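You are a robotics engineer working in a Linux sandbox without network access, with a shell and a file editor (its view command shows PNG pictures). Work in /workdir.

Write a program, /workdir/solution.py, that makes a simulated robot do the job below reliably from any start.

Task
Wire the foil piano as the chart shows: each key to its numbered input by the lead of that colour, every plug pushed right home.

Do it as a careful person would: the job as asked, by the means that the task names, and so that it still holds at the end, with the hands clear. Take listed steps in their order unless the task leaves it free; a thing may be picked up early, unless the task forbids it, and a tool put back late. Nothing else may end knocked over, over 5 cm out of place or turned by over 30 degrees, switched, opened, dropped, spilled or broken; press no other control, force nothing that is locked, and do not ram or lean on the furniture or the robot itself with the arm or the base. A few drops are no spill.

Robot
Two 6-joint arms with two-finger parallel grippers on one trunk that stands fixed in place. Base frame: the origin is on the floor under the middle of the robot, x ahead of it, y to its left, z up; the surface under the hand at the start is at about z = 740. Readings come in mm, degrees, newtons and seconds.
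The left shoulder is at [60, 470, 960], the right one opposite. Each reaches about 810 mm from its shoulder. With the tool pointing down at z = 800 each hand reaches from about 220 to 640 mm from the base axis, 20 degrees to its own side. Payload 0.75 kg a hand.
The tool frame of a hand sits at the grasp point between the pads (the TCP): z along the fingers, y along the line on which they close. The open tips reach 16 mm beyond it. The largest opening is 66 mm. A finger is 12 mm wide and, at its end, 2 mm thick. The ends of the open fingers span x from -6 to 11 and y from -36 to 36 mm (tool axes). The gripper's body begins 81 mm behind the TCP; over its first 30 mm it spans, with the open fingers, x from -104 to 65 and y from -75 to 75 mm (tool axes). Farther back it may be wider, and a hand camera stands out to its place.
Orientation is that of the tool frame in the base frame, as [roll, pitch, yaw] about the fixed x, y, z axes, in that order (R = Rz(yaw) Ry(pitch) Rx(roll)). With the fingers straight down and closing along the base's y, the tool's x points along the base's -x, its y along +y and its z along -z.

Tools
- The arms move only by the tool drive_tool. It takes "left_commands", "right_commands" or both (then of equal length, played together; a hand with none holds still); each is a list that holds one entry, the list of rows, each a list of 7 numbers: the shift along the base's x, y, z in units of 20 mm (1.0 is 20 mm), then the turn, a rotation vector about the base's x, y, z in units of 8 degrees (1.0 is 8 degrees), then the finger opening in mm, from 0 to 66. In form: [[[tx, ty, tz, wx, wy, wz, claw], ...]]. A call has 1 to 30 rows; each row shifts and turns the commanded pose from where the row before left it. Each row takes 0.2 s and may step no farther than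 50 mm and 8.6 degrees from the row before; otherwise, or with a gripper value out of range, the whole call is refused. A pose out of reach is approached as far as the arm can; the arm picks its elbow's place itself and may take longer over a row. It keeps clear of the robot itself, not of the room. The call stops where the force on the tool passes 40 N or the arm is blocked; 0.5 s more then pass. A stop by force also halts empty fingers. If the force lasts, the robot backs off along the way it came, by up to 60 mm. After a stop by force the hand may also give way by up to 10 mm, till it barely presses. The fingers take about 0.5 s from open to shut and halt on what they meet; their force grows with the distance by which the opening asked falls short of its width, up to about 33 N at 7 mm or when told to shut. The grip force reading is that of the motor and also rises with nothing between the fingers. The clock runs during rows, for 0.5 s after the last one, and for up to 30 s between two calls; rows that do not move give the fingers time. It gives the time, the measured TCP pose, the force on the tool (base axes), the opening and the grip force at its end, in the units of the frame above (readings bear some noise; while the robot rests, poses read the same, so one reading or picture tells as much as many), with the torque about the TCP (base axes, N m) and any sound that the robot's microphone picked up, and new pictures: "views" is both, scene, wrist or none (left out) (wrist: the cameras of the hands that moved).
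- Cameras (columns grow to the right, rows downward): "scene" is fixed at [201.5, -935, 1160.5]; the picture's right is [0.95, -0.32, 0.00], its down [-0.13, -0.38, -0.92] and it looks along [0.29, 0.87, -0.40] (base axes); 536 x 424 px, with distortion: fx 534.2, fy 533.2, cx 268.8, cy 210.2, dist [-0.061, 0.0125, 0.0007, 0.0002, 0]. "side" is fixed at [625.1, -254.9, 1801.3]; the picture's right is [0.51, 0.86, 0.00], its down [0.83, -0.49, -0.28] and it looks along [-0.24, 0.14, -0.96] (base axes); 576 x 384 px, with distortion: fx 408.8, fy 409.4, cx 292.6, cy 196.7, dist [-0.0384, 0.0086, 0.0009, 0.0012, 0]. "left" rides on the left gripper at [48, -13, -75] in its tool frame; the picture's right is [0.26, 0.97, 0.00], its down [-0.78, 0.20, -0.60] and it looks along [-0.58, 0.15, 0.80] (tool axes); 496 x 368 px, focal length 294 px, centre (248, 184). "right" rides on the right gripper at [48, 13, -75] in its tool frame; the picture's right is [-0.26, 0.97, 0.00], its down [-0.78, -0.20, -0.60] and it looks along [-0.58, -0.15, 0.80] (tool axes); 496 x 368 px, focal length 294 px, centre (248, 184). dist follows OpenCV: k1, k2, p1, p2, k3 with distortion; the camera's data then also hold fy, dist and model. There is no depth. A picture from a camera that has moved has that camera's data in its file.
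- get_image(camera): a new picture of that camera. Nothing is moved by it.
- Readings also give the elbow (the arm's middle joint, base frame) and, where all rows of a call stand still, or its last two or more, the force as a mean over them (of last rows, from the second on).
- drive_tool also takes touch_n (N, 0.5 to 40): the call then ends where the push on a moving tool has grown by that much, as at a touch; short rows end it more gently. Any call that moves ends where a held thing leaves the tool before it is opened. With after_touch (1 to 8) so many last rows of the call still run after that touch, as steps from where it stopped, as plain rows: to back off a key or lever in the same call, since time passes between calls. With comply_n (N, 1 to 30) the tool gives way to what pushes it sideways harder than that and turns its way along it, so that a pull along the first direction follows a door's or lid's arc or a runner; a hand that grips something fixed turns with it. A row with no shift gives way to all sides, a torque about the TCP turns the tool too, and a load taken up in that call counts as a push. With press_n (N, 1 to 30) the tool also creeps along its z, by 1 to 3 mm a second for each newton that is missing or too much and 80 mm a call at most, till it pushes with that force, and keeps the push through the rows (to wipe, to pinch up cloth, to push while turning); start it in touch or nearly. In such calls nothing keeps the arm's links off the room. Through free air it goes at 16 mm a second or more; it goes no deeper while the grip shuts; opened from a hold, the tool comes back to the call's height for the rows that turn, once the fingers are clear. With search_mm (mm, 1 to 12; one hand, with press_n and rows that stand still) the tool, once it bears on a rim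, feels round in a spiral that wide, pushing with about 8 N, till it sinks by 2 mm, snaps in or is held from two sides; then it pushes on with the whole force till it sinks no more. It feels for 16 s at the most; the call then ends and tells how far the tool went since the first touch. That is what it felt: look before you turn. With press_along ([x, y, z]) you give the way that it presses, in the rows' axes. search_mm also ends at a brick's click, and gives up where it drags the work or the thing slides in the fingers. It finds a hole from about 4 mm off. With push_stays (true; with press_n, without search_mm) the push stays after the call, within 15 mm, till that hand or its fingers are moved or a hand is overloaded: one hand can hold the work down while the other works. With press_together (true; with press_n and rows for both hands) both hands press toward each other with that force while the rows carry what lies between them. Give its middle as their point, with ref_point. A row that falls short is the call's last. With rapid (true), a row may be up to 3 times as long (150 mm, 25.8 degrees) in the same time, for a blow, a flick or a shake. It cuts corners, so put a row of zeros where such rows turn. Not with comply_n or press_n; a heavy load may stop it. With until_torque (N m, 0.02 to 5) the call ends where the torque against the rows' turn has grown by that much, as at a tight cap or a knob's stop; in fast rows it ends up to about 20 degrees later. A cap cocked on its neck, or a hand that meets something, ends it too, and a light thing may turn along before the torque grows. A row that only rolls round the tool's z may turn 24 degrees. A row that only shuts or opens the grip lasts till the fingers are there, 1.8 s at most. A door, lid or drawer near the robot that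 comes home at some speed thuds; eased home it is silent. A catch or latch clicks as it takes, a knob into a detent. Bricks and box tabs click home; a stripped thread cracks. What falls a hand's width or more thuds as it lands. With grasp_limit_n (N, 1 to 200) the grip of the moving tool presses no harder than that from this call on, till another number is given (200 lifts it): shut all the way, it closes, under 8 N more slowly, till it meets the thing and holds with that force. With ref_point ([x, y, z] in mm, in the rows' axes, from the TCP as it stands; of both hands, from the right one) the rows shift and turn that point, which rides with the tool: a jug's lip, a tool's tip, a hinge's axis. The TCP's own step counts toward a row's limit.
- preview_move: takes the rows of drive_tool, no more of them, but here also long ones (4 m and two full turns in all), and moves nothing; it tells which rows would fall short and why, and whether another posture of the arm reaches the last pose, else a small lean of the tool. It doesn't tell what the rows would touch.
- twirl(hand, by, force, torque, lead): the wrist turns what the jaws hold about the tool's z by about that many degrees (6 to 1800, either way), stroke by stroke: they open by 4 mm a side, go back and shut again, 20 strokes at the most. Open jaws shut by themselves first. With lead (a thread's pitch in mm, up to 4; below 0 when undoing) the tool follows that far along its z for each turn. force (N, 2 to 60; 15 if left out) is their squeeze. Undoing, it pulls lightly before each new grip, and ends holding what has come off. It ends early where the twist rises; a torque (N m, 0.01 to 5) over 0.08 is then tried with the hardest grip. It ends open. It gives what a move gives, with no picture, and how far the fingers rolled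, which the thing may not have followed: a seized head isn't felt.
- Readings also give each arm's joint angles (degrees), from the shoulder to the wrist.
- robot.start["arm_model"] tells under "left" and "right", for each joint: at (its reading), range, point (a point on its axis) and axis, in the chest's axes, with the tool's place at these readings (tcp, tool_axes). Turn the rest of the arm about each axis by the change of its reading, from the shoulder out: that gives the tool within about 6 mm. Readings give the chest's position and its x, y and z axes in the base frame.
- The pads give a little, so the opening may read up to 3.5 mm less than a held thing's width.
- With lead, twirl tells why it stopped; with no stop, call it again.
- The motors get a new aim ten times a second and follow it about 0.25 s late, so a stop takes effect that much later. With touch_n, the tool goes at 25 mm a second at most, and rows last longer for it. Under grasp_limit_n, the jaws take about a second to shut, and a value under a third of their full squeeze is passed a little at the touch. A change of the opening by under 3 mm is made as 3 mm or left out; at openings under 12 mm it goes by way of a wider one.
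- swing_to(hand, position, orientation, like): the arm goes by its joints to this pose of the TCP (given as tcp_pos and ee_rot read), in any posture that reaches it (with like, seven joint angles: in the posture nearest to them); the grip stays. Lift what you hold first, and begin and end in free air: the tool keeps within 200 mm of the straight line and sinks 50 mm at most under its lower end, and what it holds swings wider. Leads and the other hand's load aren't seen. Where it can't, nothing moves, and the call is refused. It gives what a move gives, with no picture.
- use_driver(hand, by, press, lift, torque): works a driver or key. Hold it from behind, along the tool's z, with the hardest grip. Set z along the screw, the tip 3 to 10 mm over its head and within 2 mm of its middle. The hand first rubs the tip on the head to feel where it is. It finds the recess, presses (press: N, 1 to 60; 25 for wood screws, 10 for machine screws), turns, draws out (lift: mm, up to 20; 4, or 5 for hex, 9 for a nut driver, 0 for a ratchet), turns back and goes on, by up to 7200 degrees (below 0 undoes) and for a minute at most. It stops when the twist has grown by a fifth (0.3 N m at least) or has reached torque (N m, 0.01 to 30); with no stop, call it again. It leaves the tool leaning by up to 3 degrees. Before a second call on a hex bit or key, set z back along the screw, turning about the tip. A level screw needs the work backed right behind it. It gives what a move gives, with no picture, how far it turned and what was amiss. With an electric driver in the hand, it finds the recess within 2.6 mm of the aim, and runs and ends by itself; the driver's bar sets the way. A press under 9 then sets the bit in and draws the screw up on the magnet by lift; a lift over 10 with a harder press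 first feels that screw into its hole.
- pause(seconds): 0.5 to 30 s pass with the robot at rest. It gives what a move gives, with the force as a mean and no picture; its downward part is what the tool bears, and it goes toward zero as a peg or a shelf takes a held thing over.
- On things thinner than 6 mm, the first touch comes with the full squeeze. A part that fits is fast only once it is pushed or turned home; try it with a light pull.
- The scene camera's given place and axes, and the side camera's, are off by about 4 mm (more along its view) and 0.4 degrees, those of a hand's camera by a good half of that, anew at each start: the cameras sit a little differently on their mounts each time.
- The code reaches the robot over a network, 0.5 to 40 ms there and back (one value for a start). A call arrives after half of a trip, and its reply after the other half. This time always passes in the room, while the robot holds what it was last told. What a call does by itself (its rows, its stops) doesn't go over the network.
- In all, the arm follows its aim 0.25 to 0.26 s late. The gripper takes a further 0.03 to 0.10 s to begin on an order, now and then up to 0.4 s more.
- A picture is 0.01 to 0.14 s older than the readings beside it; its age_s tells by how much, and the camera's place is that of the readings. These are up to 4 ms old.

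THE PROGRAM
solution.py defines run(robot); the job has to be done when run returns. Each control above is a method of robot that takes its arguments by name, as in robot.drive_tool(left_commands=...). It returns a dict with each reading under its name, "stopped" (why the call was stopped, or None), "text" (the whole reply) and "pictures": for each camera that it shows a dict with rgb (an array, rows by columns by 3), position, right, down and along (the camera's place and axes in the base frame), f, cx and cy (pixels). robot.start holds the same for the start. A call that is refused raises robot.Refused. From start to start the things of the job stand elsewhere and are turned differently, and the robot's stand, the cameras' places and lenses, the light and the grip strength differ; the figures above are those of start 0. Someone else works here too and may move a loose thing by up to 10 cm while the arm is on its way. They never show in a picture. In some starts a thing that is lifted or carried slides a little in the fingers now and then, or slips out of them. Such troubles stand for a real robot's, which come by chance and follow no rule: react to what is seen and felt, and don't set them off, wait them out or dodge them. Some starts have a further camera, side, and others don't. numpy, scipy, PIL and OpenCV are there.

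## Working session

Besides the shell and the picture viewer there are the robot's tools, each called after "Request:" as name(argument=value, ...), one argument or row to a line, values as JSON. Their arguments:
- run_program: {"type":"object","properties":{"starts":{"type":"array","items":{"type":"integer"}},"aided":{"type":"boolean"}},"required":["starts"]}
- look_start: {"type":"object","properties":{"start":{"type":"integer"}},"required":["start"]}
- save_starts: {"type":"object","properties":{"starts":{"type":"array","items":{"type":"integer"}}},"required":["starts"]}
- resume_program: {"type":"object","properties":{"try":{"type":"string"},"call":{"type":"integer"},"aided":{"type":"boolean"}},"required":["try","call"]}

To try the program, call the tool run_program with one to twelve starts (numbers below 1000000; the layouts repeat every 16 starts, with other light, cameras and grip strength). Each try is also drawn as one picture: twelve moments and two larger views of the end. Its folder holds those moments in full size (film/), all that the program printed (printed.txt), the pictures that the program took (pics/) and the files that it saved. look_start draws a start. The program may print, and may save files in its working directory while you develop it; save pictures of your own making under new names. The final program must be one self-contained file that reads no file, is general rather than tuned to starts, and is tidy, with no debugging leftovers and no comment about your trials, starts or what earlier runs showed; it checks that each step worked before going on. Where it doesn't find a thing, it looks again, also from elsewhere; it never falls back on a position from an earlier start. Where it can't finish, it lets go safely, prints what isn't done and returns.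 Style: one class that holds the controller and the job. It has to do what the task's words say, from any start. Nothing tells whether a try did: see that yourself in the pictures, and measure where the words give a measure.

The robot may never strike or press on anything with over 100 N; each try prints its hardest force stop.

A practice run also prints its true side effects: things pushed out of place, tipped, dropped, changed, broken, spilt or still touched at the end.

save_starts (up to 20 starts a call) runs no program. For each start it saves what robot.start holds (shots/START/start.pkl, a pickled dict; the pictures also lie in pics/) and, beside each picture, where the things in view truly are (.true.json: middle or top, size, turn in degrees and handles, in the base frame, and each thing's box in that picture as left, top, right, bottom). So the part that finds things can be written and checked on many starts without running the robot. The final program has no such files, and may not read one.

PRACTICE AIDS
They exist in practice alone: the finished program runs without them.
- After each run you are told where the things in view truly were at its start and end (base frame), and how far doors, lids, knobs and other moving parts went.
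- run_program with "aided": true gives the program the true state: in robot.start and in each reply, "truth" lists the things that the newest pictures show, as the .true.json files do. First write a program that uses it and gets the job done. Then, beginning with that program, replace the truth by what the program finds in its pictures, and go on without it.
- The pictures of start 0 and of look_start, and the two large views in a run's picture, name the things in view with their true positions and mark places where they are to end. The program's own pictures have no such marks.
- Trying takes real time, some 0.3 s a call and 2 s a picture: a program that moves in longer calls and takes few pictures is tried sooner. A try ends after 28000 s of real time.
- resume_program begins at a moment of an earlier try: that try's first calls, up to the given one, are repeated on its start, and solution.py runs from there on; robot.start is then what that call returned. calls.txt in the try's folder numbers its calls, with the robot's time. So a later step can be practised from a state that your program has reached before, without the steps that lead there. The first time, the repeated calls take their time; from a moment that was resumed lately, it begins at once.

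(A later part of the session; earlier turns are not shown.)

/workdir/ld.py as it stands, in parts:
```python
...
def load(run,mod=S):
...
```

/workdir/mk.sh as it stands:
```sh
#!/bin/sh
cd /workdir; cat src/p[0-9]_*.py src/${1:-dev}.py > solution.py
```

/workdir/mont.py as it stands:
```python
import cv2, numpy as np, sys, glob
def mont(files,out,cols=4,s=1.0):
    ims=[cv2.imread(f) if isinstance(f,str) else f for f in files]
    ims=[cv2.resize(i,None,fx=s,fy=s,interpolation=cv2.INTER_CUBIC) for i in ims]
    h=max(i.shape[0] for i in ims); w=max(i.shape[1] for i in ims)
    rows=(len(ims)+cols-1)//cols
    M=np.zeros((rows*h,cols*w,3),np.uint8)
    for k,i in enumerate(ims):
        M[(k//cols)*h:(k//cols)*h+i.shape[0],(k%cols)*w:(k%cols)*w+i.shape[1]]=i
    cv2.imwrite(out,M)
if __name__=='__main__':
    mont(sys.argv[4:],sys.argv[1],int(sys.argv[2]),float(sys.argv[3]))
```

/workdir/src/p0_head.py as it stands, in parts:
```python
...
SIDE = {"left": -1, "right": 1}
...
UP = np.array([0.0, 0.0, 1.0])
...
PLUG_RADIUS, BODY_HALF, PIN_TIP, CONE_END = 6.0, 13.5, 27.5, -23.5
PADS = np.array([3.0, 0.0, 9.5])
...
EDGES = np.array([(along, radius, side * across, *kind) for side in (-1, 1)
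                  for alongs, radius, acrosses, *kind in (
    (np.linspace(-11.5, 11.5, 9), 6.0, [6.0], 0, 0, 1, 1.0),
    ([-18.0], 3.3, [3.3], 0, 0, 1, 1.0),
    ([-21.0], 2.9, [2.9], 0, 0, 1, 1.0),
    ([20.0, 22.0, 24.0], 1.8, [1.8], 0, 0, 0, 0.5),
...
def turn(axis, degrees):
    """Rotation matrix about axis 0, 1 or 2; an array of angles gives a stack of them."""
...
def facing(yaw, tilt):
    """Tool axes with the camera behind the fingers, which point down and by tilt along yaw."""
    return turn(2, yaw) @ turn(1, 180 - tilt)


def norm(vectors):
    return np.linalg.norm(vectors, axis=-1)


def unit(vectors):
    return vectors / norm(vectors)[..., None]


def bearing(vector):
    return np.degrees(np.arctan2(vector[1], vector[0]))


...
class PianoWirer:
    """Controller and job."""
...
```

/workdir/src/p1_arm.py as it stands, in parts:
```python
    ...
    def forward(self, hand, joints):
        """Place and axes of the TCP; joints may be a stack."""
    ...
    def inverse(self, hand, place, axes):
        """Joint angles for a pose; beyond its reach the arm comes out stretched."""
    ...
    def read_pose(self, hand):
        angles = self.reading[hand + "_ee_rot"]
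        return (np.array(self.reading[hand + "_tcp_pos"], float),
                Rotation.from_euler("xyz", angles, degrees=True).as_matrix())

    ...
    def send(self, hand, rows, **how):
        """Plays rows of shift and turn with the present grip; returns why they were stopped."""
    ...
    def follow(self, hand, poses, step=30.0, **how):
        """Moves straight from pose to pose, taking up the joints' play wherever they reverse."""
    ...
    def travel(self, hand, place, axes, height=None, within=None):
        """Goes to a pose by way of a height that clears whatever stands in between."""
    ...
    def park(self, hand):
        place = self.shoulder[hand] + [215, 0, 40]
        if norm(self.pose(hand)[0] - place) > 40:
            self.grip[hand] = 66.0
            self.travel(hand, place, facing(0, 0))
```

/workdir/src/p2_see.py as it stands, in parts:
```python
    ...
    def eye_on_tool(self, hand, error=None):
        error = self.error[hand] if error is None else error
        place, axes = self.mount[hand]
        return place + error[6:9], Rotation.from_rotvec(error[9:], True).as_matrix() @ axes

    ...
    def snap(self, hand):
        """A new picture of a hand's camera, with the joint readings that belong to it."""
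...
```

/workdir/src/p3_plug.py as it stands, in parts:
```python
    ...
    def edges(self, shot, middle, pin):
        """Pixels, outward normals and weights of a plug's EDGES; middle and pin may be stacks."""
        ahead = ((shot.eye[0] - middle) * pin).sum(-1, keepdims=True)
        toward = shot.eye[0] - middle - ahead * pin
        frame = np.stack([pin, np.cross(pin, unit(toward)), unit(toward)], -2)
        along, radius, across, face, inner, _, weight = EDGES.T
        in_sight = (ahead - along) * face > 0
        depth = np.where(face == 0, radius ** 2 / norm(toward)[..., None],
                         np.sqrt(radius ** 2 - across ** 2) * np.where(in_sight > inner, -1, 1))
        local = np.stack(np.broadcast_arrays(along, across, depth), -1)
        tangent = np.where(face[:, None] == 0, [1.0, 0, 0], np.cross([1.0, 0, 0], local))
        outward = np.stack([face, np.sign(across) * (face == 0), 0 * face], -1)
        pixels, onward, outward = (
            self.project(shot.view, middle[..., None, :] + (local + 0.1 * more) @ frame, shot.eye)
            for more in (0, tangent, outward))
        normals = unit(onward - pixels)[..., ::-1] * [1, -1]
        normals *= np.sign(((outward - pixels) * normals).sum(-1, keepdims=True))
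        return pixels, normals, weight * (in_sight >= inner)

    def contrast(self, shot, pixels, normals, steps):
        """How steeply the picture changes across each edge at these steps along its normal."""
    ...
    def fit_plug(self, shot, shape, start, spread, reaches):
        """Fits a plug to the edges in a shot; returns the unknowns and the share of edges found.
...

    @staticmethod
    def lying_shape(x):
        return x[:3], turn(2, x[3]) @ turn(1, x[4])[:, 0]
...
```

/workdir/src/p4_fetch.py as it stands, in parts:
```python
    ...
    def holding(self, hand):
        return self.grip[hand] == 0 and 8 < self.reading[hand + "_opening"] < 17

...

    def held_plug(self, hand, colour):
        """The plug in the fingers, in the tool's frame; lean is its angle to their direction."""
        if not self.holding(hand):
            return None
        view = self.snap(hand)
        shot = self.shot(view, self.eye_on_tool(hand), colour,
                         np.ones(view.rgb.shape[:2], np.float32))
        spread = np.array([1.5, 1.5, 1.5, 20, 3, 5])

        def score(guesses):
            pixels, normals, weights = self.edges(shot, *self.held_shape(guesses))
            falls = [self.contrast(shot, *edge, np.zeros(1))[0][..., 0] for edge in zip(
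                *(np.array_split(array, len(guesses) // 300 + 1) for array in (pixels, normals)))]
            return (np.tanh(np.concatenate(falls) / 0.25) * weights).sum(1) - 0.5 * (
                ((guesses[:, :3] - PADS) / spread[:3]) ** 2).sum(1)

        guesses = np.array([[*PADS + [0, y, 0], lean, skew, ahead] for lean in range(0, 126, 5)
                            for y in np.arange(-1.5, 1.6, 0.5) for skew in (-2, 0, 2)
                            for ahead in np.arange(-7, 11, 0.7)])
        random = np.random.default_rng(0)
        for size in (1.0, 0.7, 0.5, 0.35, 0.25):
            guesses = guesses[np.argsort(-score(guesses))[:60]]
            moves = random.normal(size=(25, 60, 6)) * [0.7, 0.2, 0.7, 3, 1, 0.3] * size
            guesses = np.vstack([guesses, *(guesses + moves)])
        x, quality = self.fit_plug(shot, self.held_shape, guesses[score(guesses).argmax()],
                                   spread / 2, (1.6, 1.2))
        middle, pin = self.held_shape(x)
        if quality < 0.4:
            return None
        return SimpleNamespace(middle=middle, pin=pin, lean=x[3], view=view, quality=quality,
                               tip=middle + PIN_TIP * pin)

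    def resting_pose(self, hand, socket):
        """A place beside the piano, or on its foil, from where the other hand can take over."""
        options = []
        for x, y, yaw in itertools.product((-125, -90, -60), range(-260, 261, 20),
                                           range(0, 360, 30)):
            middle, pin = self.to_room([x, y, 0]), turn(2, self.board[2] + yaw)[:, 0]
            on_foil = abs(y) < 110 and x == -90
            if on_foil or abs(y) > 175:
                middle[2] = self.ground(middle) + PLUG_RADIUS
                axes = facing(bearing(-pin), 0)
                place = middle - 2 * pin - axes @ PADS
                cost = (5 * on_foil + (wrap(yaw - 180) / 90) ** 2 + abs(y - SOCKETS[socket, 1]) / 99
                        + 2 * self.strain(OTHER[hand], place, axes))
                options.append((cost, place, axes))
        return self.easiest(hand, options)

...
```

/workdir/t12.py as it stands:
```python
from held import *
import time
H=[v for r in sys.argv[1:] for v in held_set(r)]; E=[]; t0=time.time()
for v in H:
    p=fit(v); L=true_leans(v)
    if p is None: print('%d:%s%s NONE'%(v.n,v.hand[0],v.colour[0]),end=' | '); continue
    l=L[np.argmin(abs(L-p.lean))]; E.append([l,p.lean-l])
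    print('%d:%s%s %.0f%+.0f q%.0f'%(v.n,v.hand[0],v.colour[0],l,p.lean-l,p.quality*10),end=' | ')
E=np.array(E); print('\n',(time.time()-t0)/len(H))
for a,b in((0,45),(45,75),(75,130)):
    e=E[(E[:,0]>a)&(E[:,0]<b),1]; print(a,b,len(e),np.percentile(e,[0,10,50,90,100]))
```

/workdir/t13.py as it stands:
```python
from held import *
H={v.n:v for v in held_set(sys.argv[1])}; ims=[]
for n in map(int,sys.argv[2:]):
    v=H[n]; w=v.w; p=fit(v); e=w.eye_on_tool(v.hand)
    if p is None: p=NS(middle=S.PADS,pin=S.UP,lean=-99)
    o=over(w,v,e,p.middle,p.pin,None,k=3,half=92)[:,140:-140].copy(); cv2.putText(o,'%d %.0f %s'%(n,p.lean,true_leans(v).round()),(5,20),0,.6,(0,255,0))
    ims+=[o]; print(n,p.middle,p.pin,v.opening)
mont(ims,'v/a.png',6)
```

View /workdir/v/a.png

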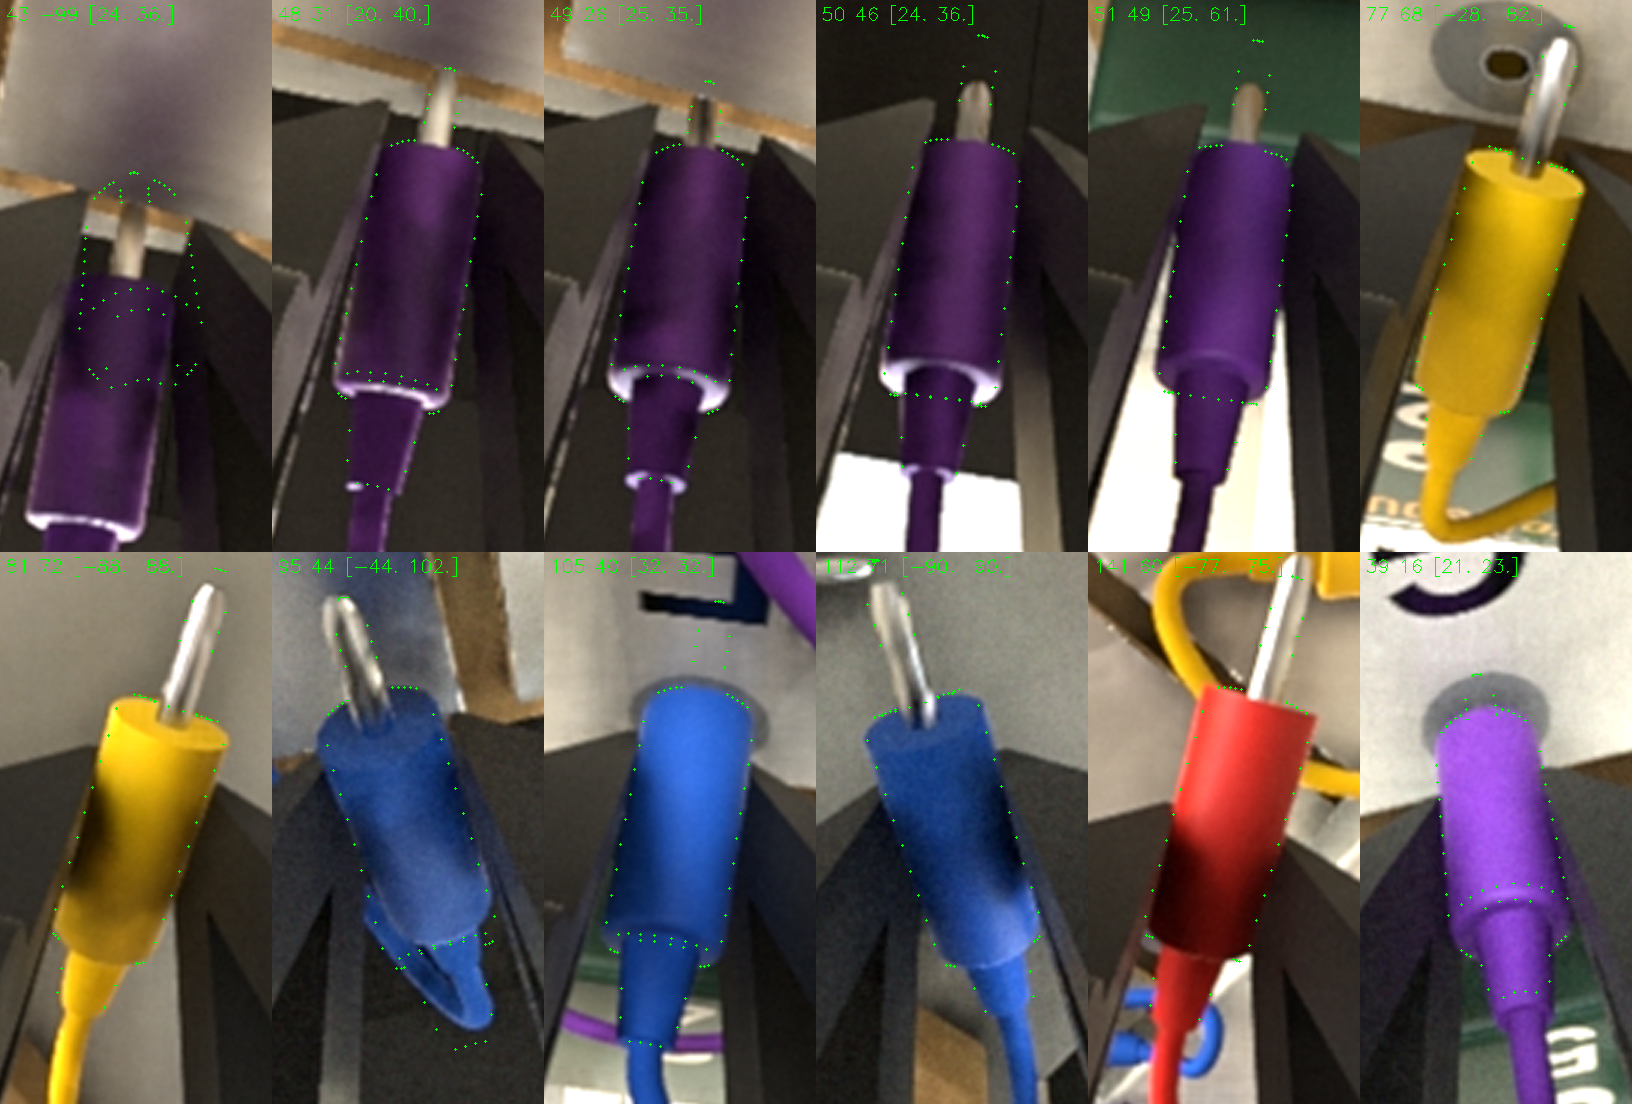

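```bash
cd /workdir && python3 - <<'E'
s=open('src/p3_plug.py').read()
s=s.replace('''        in_sight = (ahead - along) * face > 0
''','''        sight = (ahead - along) * face / norm(toward)[..., None]
''').replace("np.where(in_sight > inner, -1, 1))","np.where(sight > 9 * inner, -1, 1))").replace("weight * (in_sight >= inner)","weight * np.clip(np.where(inner, 4 * sight - 0.3, 1), 0, 1)")
open('src/p3_plug.py','w').write(s)
s=open('src/p4_fetch.py').read()
a=s.index('    @staticmethod\n    def held_shape'); b=s.index('    def resting_pose(')
s=s[:a]+'''    def held_plug(self, hand, colour):
        """The plug in the fingers, in the tool's frame; lean is its angle to their direction."""
        if not self.holding(hand):
            return None
        view = self.snap(hand)
        shot = self.shot(view, self.eye_on_tool(hand), colour,
                         np.ones(view.rgb.shape[:2], np.float32))
        ray = unit(PADS - shot.eye[0])
        upward = unit(np.cross([0, 1, 0], ray))
        frame = np.array([upward, np.cross(ray, upward), ray])

        def shape(x):
            """Unknowns: shift up and across the picture and into it, roll and pitch of the pin."""
            pin = turn(2, x[..., 3]) @ turn(1, x[..., 4]) @ UP @ frame
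            return PADS + x[..., :3] @ frame, pin

        def best_of(guesses, weights=1.0):
            scores = []
            for part in np.array_split(guesses, len(guesses) // 300 + 1):
                middle, pin = shape(part)
                pixels, normals, weight = self.edges(shot, middle, pin)
                fall = self.contrast(shot, pixels, normals, np.zeros(1))[0][..., 0]
                off_pads = norm(np.cross(middle - PADS, pin))
                scores += list(((np.tanh(fall / 0.25) - 0.3) * weight * weights).sum(1)
                               - 2 * np.log1p((off_pads / 2) ** 2) - (pin[:, 1] / 0.06) ** 2)
            return guesses[np.argmax(scores)]

        def grid(centre, *steps):
            return centre + np.array(list(itertools.product(
                *(np.arange(-count, count + 1) * step for count, step in steps))))

        x = best_of(grid([0, 0, 0, 0, 90], (1, 5), (8, 0.3), (0, 0), (14, 0.8), (2, 24)),
                    EDGES[:, 3] == 0)
        finds = []
        for pitch in range(20, 160, 14):
            guesses = grid([-3, x[1], 0, x[3], pitch], (30, 0.5), (0, 0), (1, 3), (0, 0), (1, 5))
            guesses[:, 1] += (guesses[:, 0] - x[0]) * np.tan(np.radians(x[3]))
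            finds.append(best_of(grid(best_of(guesses), (1, .25), (1, .2), (2, 1), (1, .6), (1, 2))))
        x, quality = self.fit_plug(shot, shape, best_of(np.array(finds)),
                                   np.array([1, 1, 1, 2, 5]), (1.6, 1.2))
        middle, pin = shape(x)
        if quality < 0.4:
            return None
        return SimpleNamespace(middle=middle, pin=pin, lean=bearing(pin[::-2]), view=view,
                               quality=quality, tip=middle + PIN_TIP * pin)

'''+s[b:]
open('src/p4_fetch.py','w').write(s)
E
./mk.sh dev; python3 t12.py 013_start1
```

```text
34:rp 92+1 q10 | 35:rp 29+1 q10 | 36:rp 30-1 q10 | 37:rp 29+2 q10 | 38:rp 21+2 q10 | 39:rp 21-4 q10 | 42:lp 75+2 q10 | 43:lp 24+5 q10 | 44:lp 36-3 q10 | 47:lp 75-2 q10 | 48:lp 40-4 q10 | 49:lp 25-1 q10 | 50:lp 24-1 q9 | 51:lp 25-0 q10 | 52:lp 17+4 q9 | 53:lp 15+1 q10 | 56:lp 76-6 q10 | 57:lp 108+1 q9 | 58:lp 108+1 q9 | 59:lp 108+1 q9 | 60:lp 107+2 q9 | 65:ly 91+1 q10 | 66:ly 23+1 q9 | 67:ly 22+0 q10 | 68:ly 23-1 q10 | 69:ly 29+3 q10 | 70:ly 35+1 q10 | 73:ly 89+6 q10 | 74:ly 30+3 q10 | 75:ly 30+3 q9 | 76:ly 29+3 q10 | 77:ly 82-25 q10 | 81:ly 88+7 q9 | 82:ly 16-1 q9 | 83:ly 16-0 q10 | 84:ly 17+1 q9 | 85:ly 17+1 q7 | 86:ly 17+1 q7 | 93:rb 99+3 q10 | 94:rb 103-10 q7 | 95:rb 102+2 q8 | 96:rb 102-2 q7 | 97:rb 107-14 q8 | 100:lb 92+2 q10 | 101:lb 23-1 q9 | 102:lb 21+1 q10 | 103:lb 28+3 q10 | 104:lb 33+22 q10 | 105:lb 32+8 q10 | 112:rb 90-7 q9 | 113:rb 113+1 q9 | 114:rb 113+1 q9 | 117:rb 85-16 q10 | 118:rb -11-4 q7 | 119:rb 71+20 q7 | 120:rb 72+48 q8 | 121:rb -5+112 q8 | 122:rb -11+8 q8 | 123:rb -11+18 q7 | 132:lr 90+2 q10 | 133:lr 32+2 q10 | 134:lr 14+2 q10 | 135:lr 15+2 q10 | 136:lr 15+3 q9 | 137:lr 18+4 q10 | 138:lr 19+5 q10 | 141:lr 75-1 q9 | 142:lr 12-0 q10 | 143:lr 13-2 q9 | 144:lr 12+2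 q10 | 145:lr 43-2 q10 | 148:lr 90+1 q9 | 149:lr 26+3 q9 | 150:lr 26+2 q10 | 151:lr 26+3 q10 | 152:lr 89+1 q10 | 153:lr -88+93 q7 | 156:lr 95+2 q10 | 157:lr 35-0 q10 | 158:lr 34-2 q10 | 159:lr 36-0 q10 | 160:lr 106+1 q10 | 161:lr 136-24 q7 | 166:lg 89+2 q9 | 167:lg 13-0 q9 | 168:lg 12+0 q10 | 169:lg 12+3 q9 | 170:lg 79+2 q10 | 182:lg 70-2 q9 | 183:lg 15+0 q10 | 184:lg 15-1 q10 | 185:lg 18+2 q9 | 186:lg 42+4 q10 | 204:lg 70+2 q10 | 205:lg 24-1 q9 | 206:lg 24-1 q9 | 207:lg 28+1 q10 | 208:lg 83+1 q10 | 
 0.32629953355205304
0 45 57 [-3.9 -1.3  0.8  3.9 21.6]
45 75 5 [-2.2 -2.2  2.2 36.9 48.1]
75 130 30 [-24.6 -10.5   1.2   2.3   7.2]
```

```bash
cd /workdir && python3 t13.py 013_start1 77 117 112 81 73 56
```

```text
77 [-4.7 -0.3  6.4] [0.8 0.1 0.5] 10.8
117 [ 7.2 -0.3 13.5] [ 0.9 -0.   0.4] 11.0
112 [ 1.6 -0.2 10.4] [ 1.  -0.   0.1] 11.0
81 [ 2.1 -0.9  9. ] [ 1.  -0.  -0.1] 11.0
73 [ 5.9 -0.9  8.8] [ 1.  -0.  -0.1] 10.8
56 [ 5.  -0.4 11.2] [0.9 0.  0.3] 10.8
```

View /workdir/v/a.png

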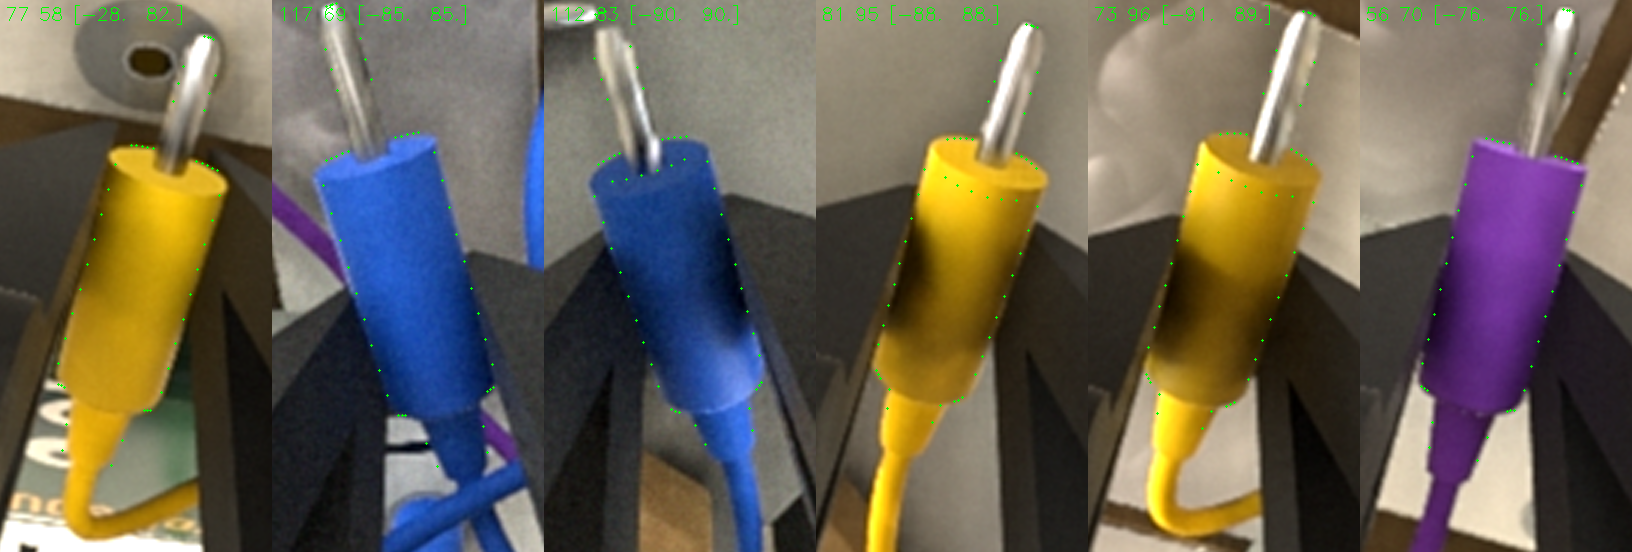

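```bash
cd /workdir && cut -c1-330 runs/004_start0/printed.txt; echo; cut -c1-250 runs/003_start0/printed.txt | tail -12
```

```text
   plug [576.0, -182.0, 827.0] 95.0 3 [801.0, 853.0] [([509.0, -148.0, 767.0], -84.0)]
 t 27.7 right [585.9, -194.7, 838.5] [179.5, 52.1, -171.4] F [-3.0, -2.2, 0.4] op 11.1 33.2 q [34.0, 36.6, 0.0, 96.2, -96.3, 19.5, 112.8] stop None
   plug [593.0, -189.0, 826.0] 95.0 3 [800.0, 851.0] [([509.0, -148.0, 767.0], -84.0)]
 t 28.6 right [586.1, -194.7, 838.6] [179.6, 52.2, -171.3] F [-1.1, -0.3, 0.6] op 11.1 33.2 q [34.0, 36.6, 0.0, 96.2, -96.4, 19.5, 112.8] stop None
   plug [593.0, -189.0, 826.0] 95.0 3 [800.0, 852.0] [([509.0, -148.0, 767.0], -84.0)]
 t 29.6 right [586.4, -194.5, 838.9] [179.8, 52.3, -171.0] F [-0.1, -0.7, 0.6] op 11.1 32.7 q [34.0, 36.7, 0.0, 96.2, -96.8, 19.5, 113.1] stop None
   plug [593.0, -189.0, 826.0] 95.0 3 [800.0, 852.0] [([509.0, -148.0, 767.0], -84.0)]
 t 32.4 right [587.2, -194.8, 827.2] [179.4, 52.8, -171.4] F [2.1, 1.0, 1.4] op 11.1 33.2 q [34.0, 38.3, 0.0, 96.2, -102.8, 19.9, 119.5] stop stopped in row 10 (right hand): the force on the tool changed by as much as was asked; the commanded pose now lies on the row's line, as far along as the tool got
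   plug [594.0, -189.0, 814.0] 95.0 3 [788.0, 840.0] [([509.0, -148.0, 767.0], -84.0)]
clock: 45.1
left_tcp_pos: [421.3, -5.2, 923.9]
left_ee_rot: [-179.7, 39.7, 95.5]
left_wrist_force: [0.1, -0.1, 0.6]
left_mean force: [0.29, -0.31, 0.22]
left_moment: [0.05, 0.05, 0.0]
left_opening: 65.9
left_grasp_force: 0.0
left_joint angles: [44.8, 32.7, 0.0, 77.4, 36.5, 43.8, -60.8]
left_elbow: [210.2, 319.9, 1179.9]
right_tcp_pos: [585.8, -195.4, 815.5]
right_ee_rot: [179.5, 56.7, -172.3]
right_wrist_force: [-0.8, -0.2, 3.0]
right_mean force: [0.38, 0.09, 8.62]
right_moment: [0.06, 0.03, 0.02]
right_opening: 11.1
right_grasp_force: 32.2
right_joint angles: [34.8, 40.4, 0.0, 98.0, -117.5, 24.8, 135.4]
right_elbow: [257.0, -333.2, 1150.2]
right joints allow a turn about the tool's z of: [40.0, -310.0]
the right tool went since the first touch: [-2.7, -0.6, -11.3]
chest position: [0.0, 0.1, 960.0]
chest axes: [[1.0, 0.0, 0.0001], [0.0, 1.0, 0.0], [-0.0001, 0.0, 1.0]]
heard: snap
stopped in row 10 (right hand): it sank and bears again, or is held from two sides; the commanded pose is now the measured one
   plug [593.0, -190.0, 804.0] 91.0 2 [778.0, 830.0] [([509.0, -148.0, 767.0], -84.0)]
 t 47.7 right [593.1, -194.3, 810.7] [179.0, 59.6, -173.0] F [-16.6, -9.6, 21.4] op 11.1 33.2 q [34.7, 42.6, 0.0, 97.0, -124.0, 27.8, 142.0] stop None
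['clock: 47.7', "right joints allow a turn about the tool's z of: [30.0, -320.0]"]
   plug [596.0, -189.0, 804.0] 91.0 7 [778.0, 830.0] [([509.0, -148.0, 767.0], -84.0)]
 t 49.0 right [594.0, -192.0, 808.1] [178.9, 59.7, -172.7] F [-4.2, -2.6, 14.0] op 26.3 0.2 q [34.8, 43.2, 0.0, 96.6, -124.9, 27.6, 142.8] stop None
   plug [594.0, -190.0, 804.0] 90.0 1 [779.0, 830.0] [([509.0, -148.0, 767.0], -84.0)]
 t 50.2 right [547.6, -203.0, 816.9] [179.7, 56.2, -172.2] F [2.2, 1.5, -1.2] op 26.3 0.1 q [37.0, 36.0, 0.0, 107.1, -121.6, 28.1, 142.1] stop None
to right [ 400. -300.  950.] err [-4.1  4.1  4.7] [-0.9  0.1 -0.1] q [27.8, 7.1, 0.0, 101.5, -0.7, 71.9, 28.1] None
   plug [594.0, -190.0, 804.0] 90.0 1 [779.0, 830.0] [([509.0, -148.0, 767.0], -84.0)]
    purple plug [594.0, -190.0, 804.0] 90.0 1 [779.0, 830.0]
    purple plug [432.0, -331.0, 750.0] -27.0 71 [733.0, 766.0]

    purple plug [383.0, -431.0, 746.0] 116.0 90 [739.0, 754.0]
to right [ 450. -280.  900.] err [ 1.7 -0.2  7.4] [-0.1 -1.2 -0.1] q [35.3, 5.6, 0.0, 133.2, -111.7, 22.7, 129.7] None
    purple plug [459.0, -275.0, 894.0] 95.0 3 [869.0, 920.0]
    purple plug [381.0, -428.0, 749.0] 153.0 74 [734.0, 764.0]
to right [ 430. -100.  900.] err [-2.2 -4.1 -5.3] [-0.5  0.1  0.1] q [58.1, 23.4, 0.0, 106.8, -76.5, 37.9, 108.3] None
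    purple plug [435.0, -99.0, 883.0] 95.0 4 [857.0, 909.0]
    purple plug [419.0, -320.0, 749.0] -175.0 72 [734.0, 765.0]
to left [400.  80. 900.] err [-3.4  0.6  3.6] [ 0.1  1.2 -0.9] q [38.3, 20.4, 0.0, 105.3, 60.0, 34.2, -87.7] None
to left [420. -10. 930.] err [ 1.   5.7 -6.6] [0.4 0.3 0.3] q [44.8, 32.6, 0.0, 77.6, 36.5, 43.8, -60.8] None
to right [ 570. -190.  840.] err [-0.4  2.6  0. ] [0.1 0.  0.2] q [36.0, 35.2, 0.0, 98.7, -97.1, 20.9, 114.9] None
    purple plug [576.0, -182.0, 827.0] 95.0 3 [801.0, 853.0]
    purple plug [428.0, -325.0, 750.0] -45.0 71 [734.0, 765.0]
```

```bash
cd /workdir && cat > src/x_stiff.py <<'E'


import pickle
def run(robot):
    s=PianoWirer(robot); L=[]
    for h,place,yaw,tilt in (('right',[330,-560,758],20,30),('right',[340,-570,758],-70,25),('left',[320,520,758],-40,30)):
        s.grip[h]=0.0
        t=[t for t in robot.start['truth'] if 'piano' in t['name']][0]
        place=np.array([t['centre'][0]-90,t['centre'][1]-SIDE[h]*(60 if h=='left' else 0),775.])
        s.travel(h,place+UP*25,facing(yaw,tilt),900)
        s.follow(h,[(place,facing(yaw,tilt))],4,touch_n=4)
        P,R=s.read_pose(h); seq=[]
        f=turn(2,yaw)[:,0]; g=turn(2,yaw)[:,1]
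        for d,w in (([0,0,0],0),([0,0,-5],0),(-3*f+[0,0,-5],0),(3*g,0),(-3*f+[0,0,-3],0),(-6*g,0),([0,0,0],[0,0,2]),([0,0,0],2*g),([0,0,0],2*f),([0,0,0],[0,0,-4]),(6*f+[0,0,8],-2*g)):
            d=np.array(d,float); w=np.zeros(3)+w
            st=s.send(h,[np.r_[d/20,w/8]]+[np.zeros(6)]*3)
            P=P+d; R=Rotation.from_rotvec(w,True).as_matrix()@R
            seq.append((P,R,s.read_pose(h),s.reading[h+'_wrist_force'],s.reading.get(h+'_mean force'),s.reading[h+'_moment'],st))
        L.append((h,seq)); s.send(h,[np.r_[0,0,2,0,0,0]]*3); s.park(h)
    pickle.dump((s.shoulder,L),open('stiff.pkl','wb'))
E
./mk.sh x_stiff
```

```text
(no output)
```

Request:
run_program(
  starts=[1,14,6],
  aided=true,
)

```text
start 1: the program ran to its end; ended at 107 s after 51 calls; force stops 0; side effects: none; picture: runs/014_start1/film.png
truly, at the start (base frame, mm): red patch lead middle [569.0, 294.0, 744.0]; red plug middle [462.0, 306.0, 749.0], turned 95.0 degrees; red plug middle [461.0, 263.0, 746.0], turned 100.0 degrees; yellow patch lead middle [407.0, 287.0, 743.0]; yellow plug middle [301.0, 256.0, 746.0], turned 117.0 degrees; yellow plug middle [319.0, 220.0, 746.0], turned 117.0 degrees; green patch lead middle [555.0, 400.0, 743.0]; green plug middle [454.0, 415.0, 746.0], turned 89.0 degrees; green plug middle [440.0, 379.0, 746.0], turned 98.0 degrees; blue patch lead middle [555.0, -300.0, 743.0]; blue plug middle [450.0, -270.0, 746.0], turned 84.0 degrees; blue plug middle [446.0, -309.0, 746.0], turned 84.0 degrees; purple patch lead middle [527.0, -228.0, 743.0]; purple plug middle [426.0, -185.0, 746.0], turned 77.0 degrees; purple plug middle [417.0, -224.0, 746.0], turned 77.0 degrees; foil piano middle [403.0, -1.0, 766.0],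 turned -94.0 degrees
truly, at the end (base frame, mm): red patch lead middle [569.0, 294.0, 744.0]; red plug middle [462.0, 306.0, 749.0], turned 95.0 degrees; red plug middle [461.0, 263.0, 746.0], turned 100.0 degrees; yellow patch lead middle [407.0, 287.0, 743.0]; yellow plug middle [301.0, 256.0, 746.0], turned 117.0 degrees; yellow plug middle [319.0, 220.0, 746.0], turned 117.0 degrees; green patch lead middle [555.0, 400.0, 743.0]; green plug middle [454.0, 415.0, 746.0], turned 89.0 degrees; green plug middle [440.0, 379.0, 746.0], turned 98.0 degrees; blue patch lead middle [555.0, -300.0, 743.0]; blue plug middle [450.0, -270.0, 746.0], turned 84.0 degrees; blue plug middle [446.0, -309.0, 746.0], turned 84.0 degrees; purple patch lead middle [527.0, -228.0, 743.0]; purple plug middle [426.0, -185.0, 746.0], turned 77.0 degrees; purple plug middle [417.0, -224.0, 746.0], turned 77.0 degrees; small servo middle [316.0, -615.0, 756.0], turned -90.0 degrees

start 14: the program ran to its end; ended at 104 s after 51 calls; force stops 0; side effects: none; picture: runs/014_start14/film.png
truly, at the start (base frame, mm): red patch lead middle [532.0, 252.0, 743.0]; red plug middle [427.0, 284.0, 746.0], turned 83.0 degrees; red plug middle [422.0, 244.0, 746.0], turned 83.0 degrees; yellow patch lead middle [399.0, 209.0, 743.0]; yellow plug middle [294.0, 244.0, 746.0], turned 85.0 degrees; yellow plug middle [290.0, 204.0, 746.0], turned 85.0 degrees; green patch lead middle [399.0, 335.0, 743.0]; green plug middle [313.0, 401.0, 746.0], turned 60.0 degrees; green plug middle [293.0, 366.0, 746.0], turned 60.0 degrees; blue patch lead middle [574.0, -352.0, 743.0]; blue plug middle [469.0, -319.0, 746.0], turned 83.0 degrees; blue plug middle [464.0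, -359.0, 746.0], turned 83.0 degrees; purple patch lead middle [410.0, -199.0, 743.0]; purple plug middle [301.0, -184.0, 746.0], turned 93.0 degrees; purple plug middle [303.0, -224.0, 746.0], turned 93.0 degrees; foil piano middle [408.0, -18.0, 766.0], turned -89.0 degrees
truly, at the end (base frame, mm): red patch lead middle [532.0, 252.0, 743.0]; red plug middle [427.0, 284.0, 746.0], turned 83.0 degrees; red plug middle [422.0, 244.0, 746.0], turned 83.0 degrees; yellow patch lead middle [399.0, 209.0, 743.0]; yellow plug middle [294.0, 244.0, 746.0], turned 85.0 degrees; yellow plug middle [290.0, 204.0, 746.0], turned 85.0 degrees; green patch lead middle [399.0, 335.0, 743.0]; green plug middle [313.0, 401.0, 746.0], turned 60.0 degrees; green plug middle [293.0, 366.0, 746.0], turned 60.0 degrees; blue patch lead middle [574.0, -352.0, 743.0]; blue plug middle [469.0, -319.0, 746.0], turned 83.0 degrees; blue plug middle [464.0, -359.0, 746.0], turned 83.0 degrees; purple patch lead middle [410.0, -199.0, 743.0]; purple plug middle [301.0, -184.0, 746.0], turned 93.0 degrees; purple plug middle [303.0, -224.0, 746.0], turned 93.0 degrees; small servo middle [316.0, -615.0, 756.0], turned -90.0 degrees

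start 6: the program ran to its end; ended at 106 s after 51 calls; force stops 0; side effects: none; picture: runs/014_start6/film.png
truly, at the start (base frame, mm): red patch lead middle [555.0, 400.0, 743.0]; red plug middle [450.0, 366.0, 746.0], turned 118.0 degrees; red plug middle [469.0, 331.0, 746.0], turned 118.0 degrees; yellow patch lead middle [398.0, 278.0, 743.0]; yellow plug middle [290.0, 260.0, 746.0], turned 110.0 degrees; yellow plug middle [303.0, 222.0, 746.0], turned 110.0 degrees; green patch lead middle [417.0, 393.0, 743.0]; green plug middle [322.0, 448.0, 746.0], turned 70.0 degrees; green plug middle [308.0, 411.0, 746.0], turned 70.0 degrees; blue patch lead middle [531.0, -312.0, 743.0]; blue plug middle [427.0, -274.0, 746.0], turned 80.0 degrees; blue plug middle [421.0, -313.0, 746.0], turned 80.0 degrees; purple patch lead middle [487.0, -194.0, 743.0]; purple plug middle [378.0, -179.0, 746.0], turned 93.0 degrees; purple plug middle [380.0, -219.0, 746.0], turned 93.0 degrees; foil piano middle [405.0, 43.0, 766.0], turned -92.0 degrees
truly, at the end (base frame, mm): red patch lead middle [555.0, 400.0, 743.0]; red plug middle [450.0, 366.0, 746.0], turned 118.0 degrees; red plug middle [469.0, 331.0, 746.0], turned 118.0 degrees; yellow patch lead middle [398.0, 278.0, 743.0]; yellow plug middle [290.0, 260.0, 746.0], turned 110.0 degrees; yellow plug middle [303.0, 222.0, 746.0], turned 110.0 degrees; green patch lead middle [417.0, 393.0, 743.0]; green plug middle [322.0, 448.0, 746.0], turned 70.0 degrees; green plug middle [308.0, 411.0, 746.0], turned 70.0 degrees; blue patch lead middle [531.0, -312.0, 743.0]; blue plug middle [427.0, -274.0, 746.0], turned 80.0 degrees; blue plug middle [421.0, -313.0, 746.0], turned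 80.0 degrees; purple patch lead middle [487.0, -194.0, 743.0]; purple plug middle [378.0, -179.0, 746.0], turned 93.0 degrees; purple plug middle [380.0, -219.0, 746.0], turned 93.0 degrees; small servo middle [316.0, -565.0, 756.0], turned -90.0 degrees
```

```bash
cd /workdir && cat > t15.py <<'E'
from ld import *
from scipy.spatial.transform import Rotation as Rot
np.set_printoptions(precision=2)
for r in ('014_start1','014_start14','014_start6'):
    sh,L=pickle.load(open('runs/%s/stiff.pkl'%r,'rb')); w=S.PianoWirer.__new__(S.PianoWirer); w.shoulder=sh
    for h,seq in L:
        D=[];T=[]
        for P,R,(p,Q),F,Fm,M,st in seq:
            q=w.inverse(h,p,Q); qc=w.inverse(h,P,R)
            ps,As=w.forward(h,q+np.eye(6)*.01); J=np.c_[(ps-p)/1000,Rot.from_matrix(As@Q.T).as_rotvec()]/np.radians(.01)
            T.append(-J@np.r_[F if Fm is None else Fm,M]); D.append(np.radians(qc-q))
            if r=='014_start1' and len(D)<12 and seq is L[0][1]: print(np.degrees(qc-q),T[-1],F,Fm,M,st)
        D=np.array(D);T=np.array(T); D-=D.mean(0); T-=T.mean(0); K=(D*T).sum(0)/(D*D).sum(0)
        print(r,h,'K',K,'res',(T-K*D).std(0),'sig',T.std(0))
E
python3 t15.py
```

```text
[  1.22   1.44   1.04 -12.28  -2.12  12.  ] [-0.    1.09  0.72  0.09  0.12 -0.06] [-0.2, 0.1, -0.1] [0.08, 0.31, 1.82] [0.07, -0.03, -0.04] None
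[  8.57  35.82   0.73 -38.02 -14.67  57.4 ] [ 0.17  0.47 -0.    0.03 -0.21  0.02] [-1.7, -1.2, 1.0] [-0.12, -0.8, 1.34] [-0.09, 0.04, -0.02] None
[ 22.13  54.23  16.28 -16.84 -11.33  35.58] [-0.21  2.25  0.9   0.17 -0.05  0.02] [0.1, -1.0, 3.6] [-0.93, -1.02, 4.64] [0.02, 0.0, 0.03] None
[ 27.49  63.52  -5.9   10.64 -21.39   2.95] [ 0.41  3.21  0.56  0.27 -0.64  0.07] [-2.3, -4.5, 7.2] [-1.26, -4.18, 7.64] [-0.04, 0.03, 0.06] None
[ 38.28  63.83  30.03   4.78 -44.04   6.91] [ 0.33  4.01  1.52  0.43 -0.38  0.06] [0.2, -3.1, 8.5] [-0.53, -2.29, 8.54] [-0.1, 0.01, 0.01] None
[ 14.55  42.92  64.01  26.35 -28.39   3.41] [0.57 5.41 3.46 0.82 0.21 0.05] [1.9, 1.7, 9.6] [1.91, 1.25, 9.66] [-0.06, -0.05, 0.01] None
[ 17.44  46.16  57.54  26.94 -17.51 -46.54] [ 0.21  5.39  3.46  0.65  0.32 -0.03] [1.4, 1.8, 9.5] [1.12, 1.48, 9.6] [-0.03, -0.03, -0.06] None
[ 18.73  54.64  43.64  26.29   0.47 -13.99] [ 0.38  4.92  3.3   0.63  0.42 -0.01] [1.6, 0.7, 10.1] [1.6, 1.63, 8.56] [-0.02, -0.06, -0.04] None
[ 22.43  49.49  63.11 -19.46 -29.46  40.47] [ 0.15  5.43  2.81  0.48  0.11 -0.  ] [0.1, -0.2, 10.8] [-0.16, -0.71, 10.6] [-0.07, 0.0, -0.04] None
[ 19.29  69.9   11.44  48.88   8.69 -16.67] [ 0.24  3.86  2.43  0.44  0.32 -0.02] [0.4, 0.8, 7.2] [0.9, 0.64, 6.86] [0.08, 0.0, 0.02] None
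[  6.86  26.7   24.79 -67.51 -29.17  69.1 ] [-0.38  1.17  0.32  0.01 -0.03  0.01] [-1.3, -1.7, 2.9] [-1.21, -0.84, 2.6] [0.02, 0.02, 0.03] None
014_start1 right K [ 36.61 171.25 143.45  20.27  35.77   0.86] res [0.24 1.5  0.7  0.17 0.26 0.04] sig [0.26 1.79 1.29 0.26 0.31 0.04]
014_start1 right K [-58.47 -96.62  21.52  34.51  13.19   2.18] res [0.19 0.98 1.32 0.09 0.86 0.03] sig [0.25 1.27 1.34 0.16 0.86 0.03]
014_start1 left K [ 65.98 195.83 102.21   6.33  42.56  -0.38] res [0.27 0.93 0.95 0.09 0.13 0.02] sig [0.41 1.81 1.05 0.13 0.17 0.02]
014_start14 right K [ 27.08 183.19 165.04  20.84  41.96   3.91] res [0.24 1.18 0.56 0.17 0.23 0.03] sig [0.25 1.65 1.12 0.2  0.3  0.04]
014_start14 right K [ -10.97 -195.26  156.07   48.67  -11.94    6.39] res [0.19 1.17 0.8  0.15 0.78 0.02] sig [0.2  1.58 1.56 0.23 0.78 0.03]
014_start14 left K [ 56.93 185.43 161.19   8.72  29.87   2.16] res [0.15 0.96 0.65 0.1  0.12 0.01] sig [0.35 1.59 0.98 0.12 0.17 0.02]
014_start6 right K [ 33.58 118.9  138.3   40.24  23.85   3.49] res [0.25 1.61 0.63 0.19 0.31 0.03] sig [0.27 1.8  1.2  0.25 0.32 0.03]
014_start6 right K [-6.7   7.4  -4.92 13.95  9.25  0.87] res [0.27 1.68 1.41 0.18 0.7  0.03] sig [0.27 1.7  1.45 0.19 0.77 0.03]
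014_start6 left K [ 55.08 200.04 102.38   3.8   47.62   0.4 ] res [0.33 0.68 0.86 0.07 0.11 0.02] sig [0.43 1.76 0.91 0.09 0.17 0.02]
```

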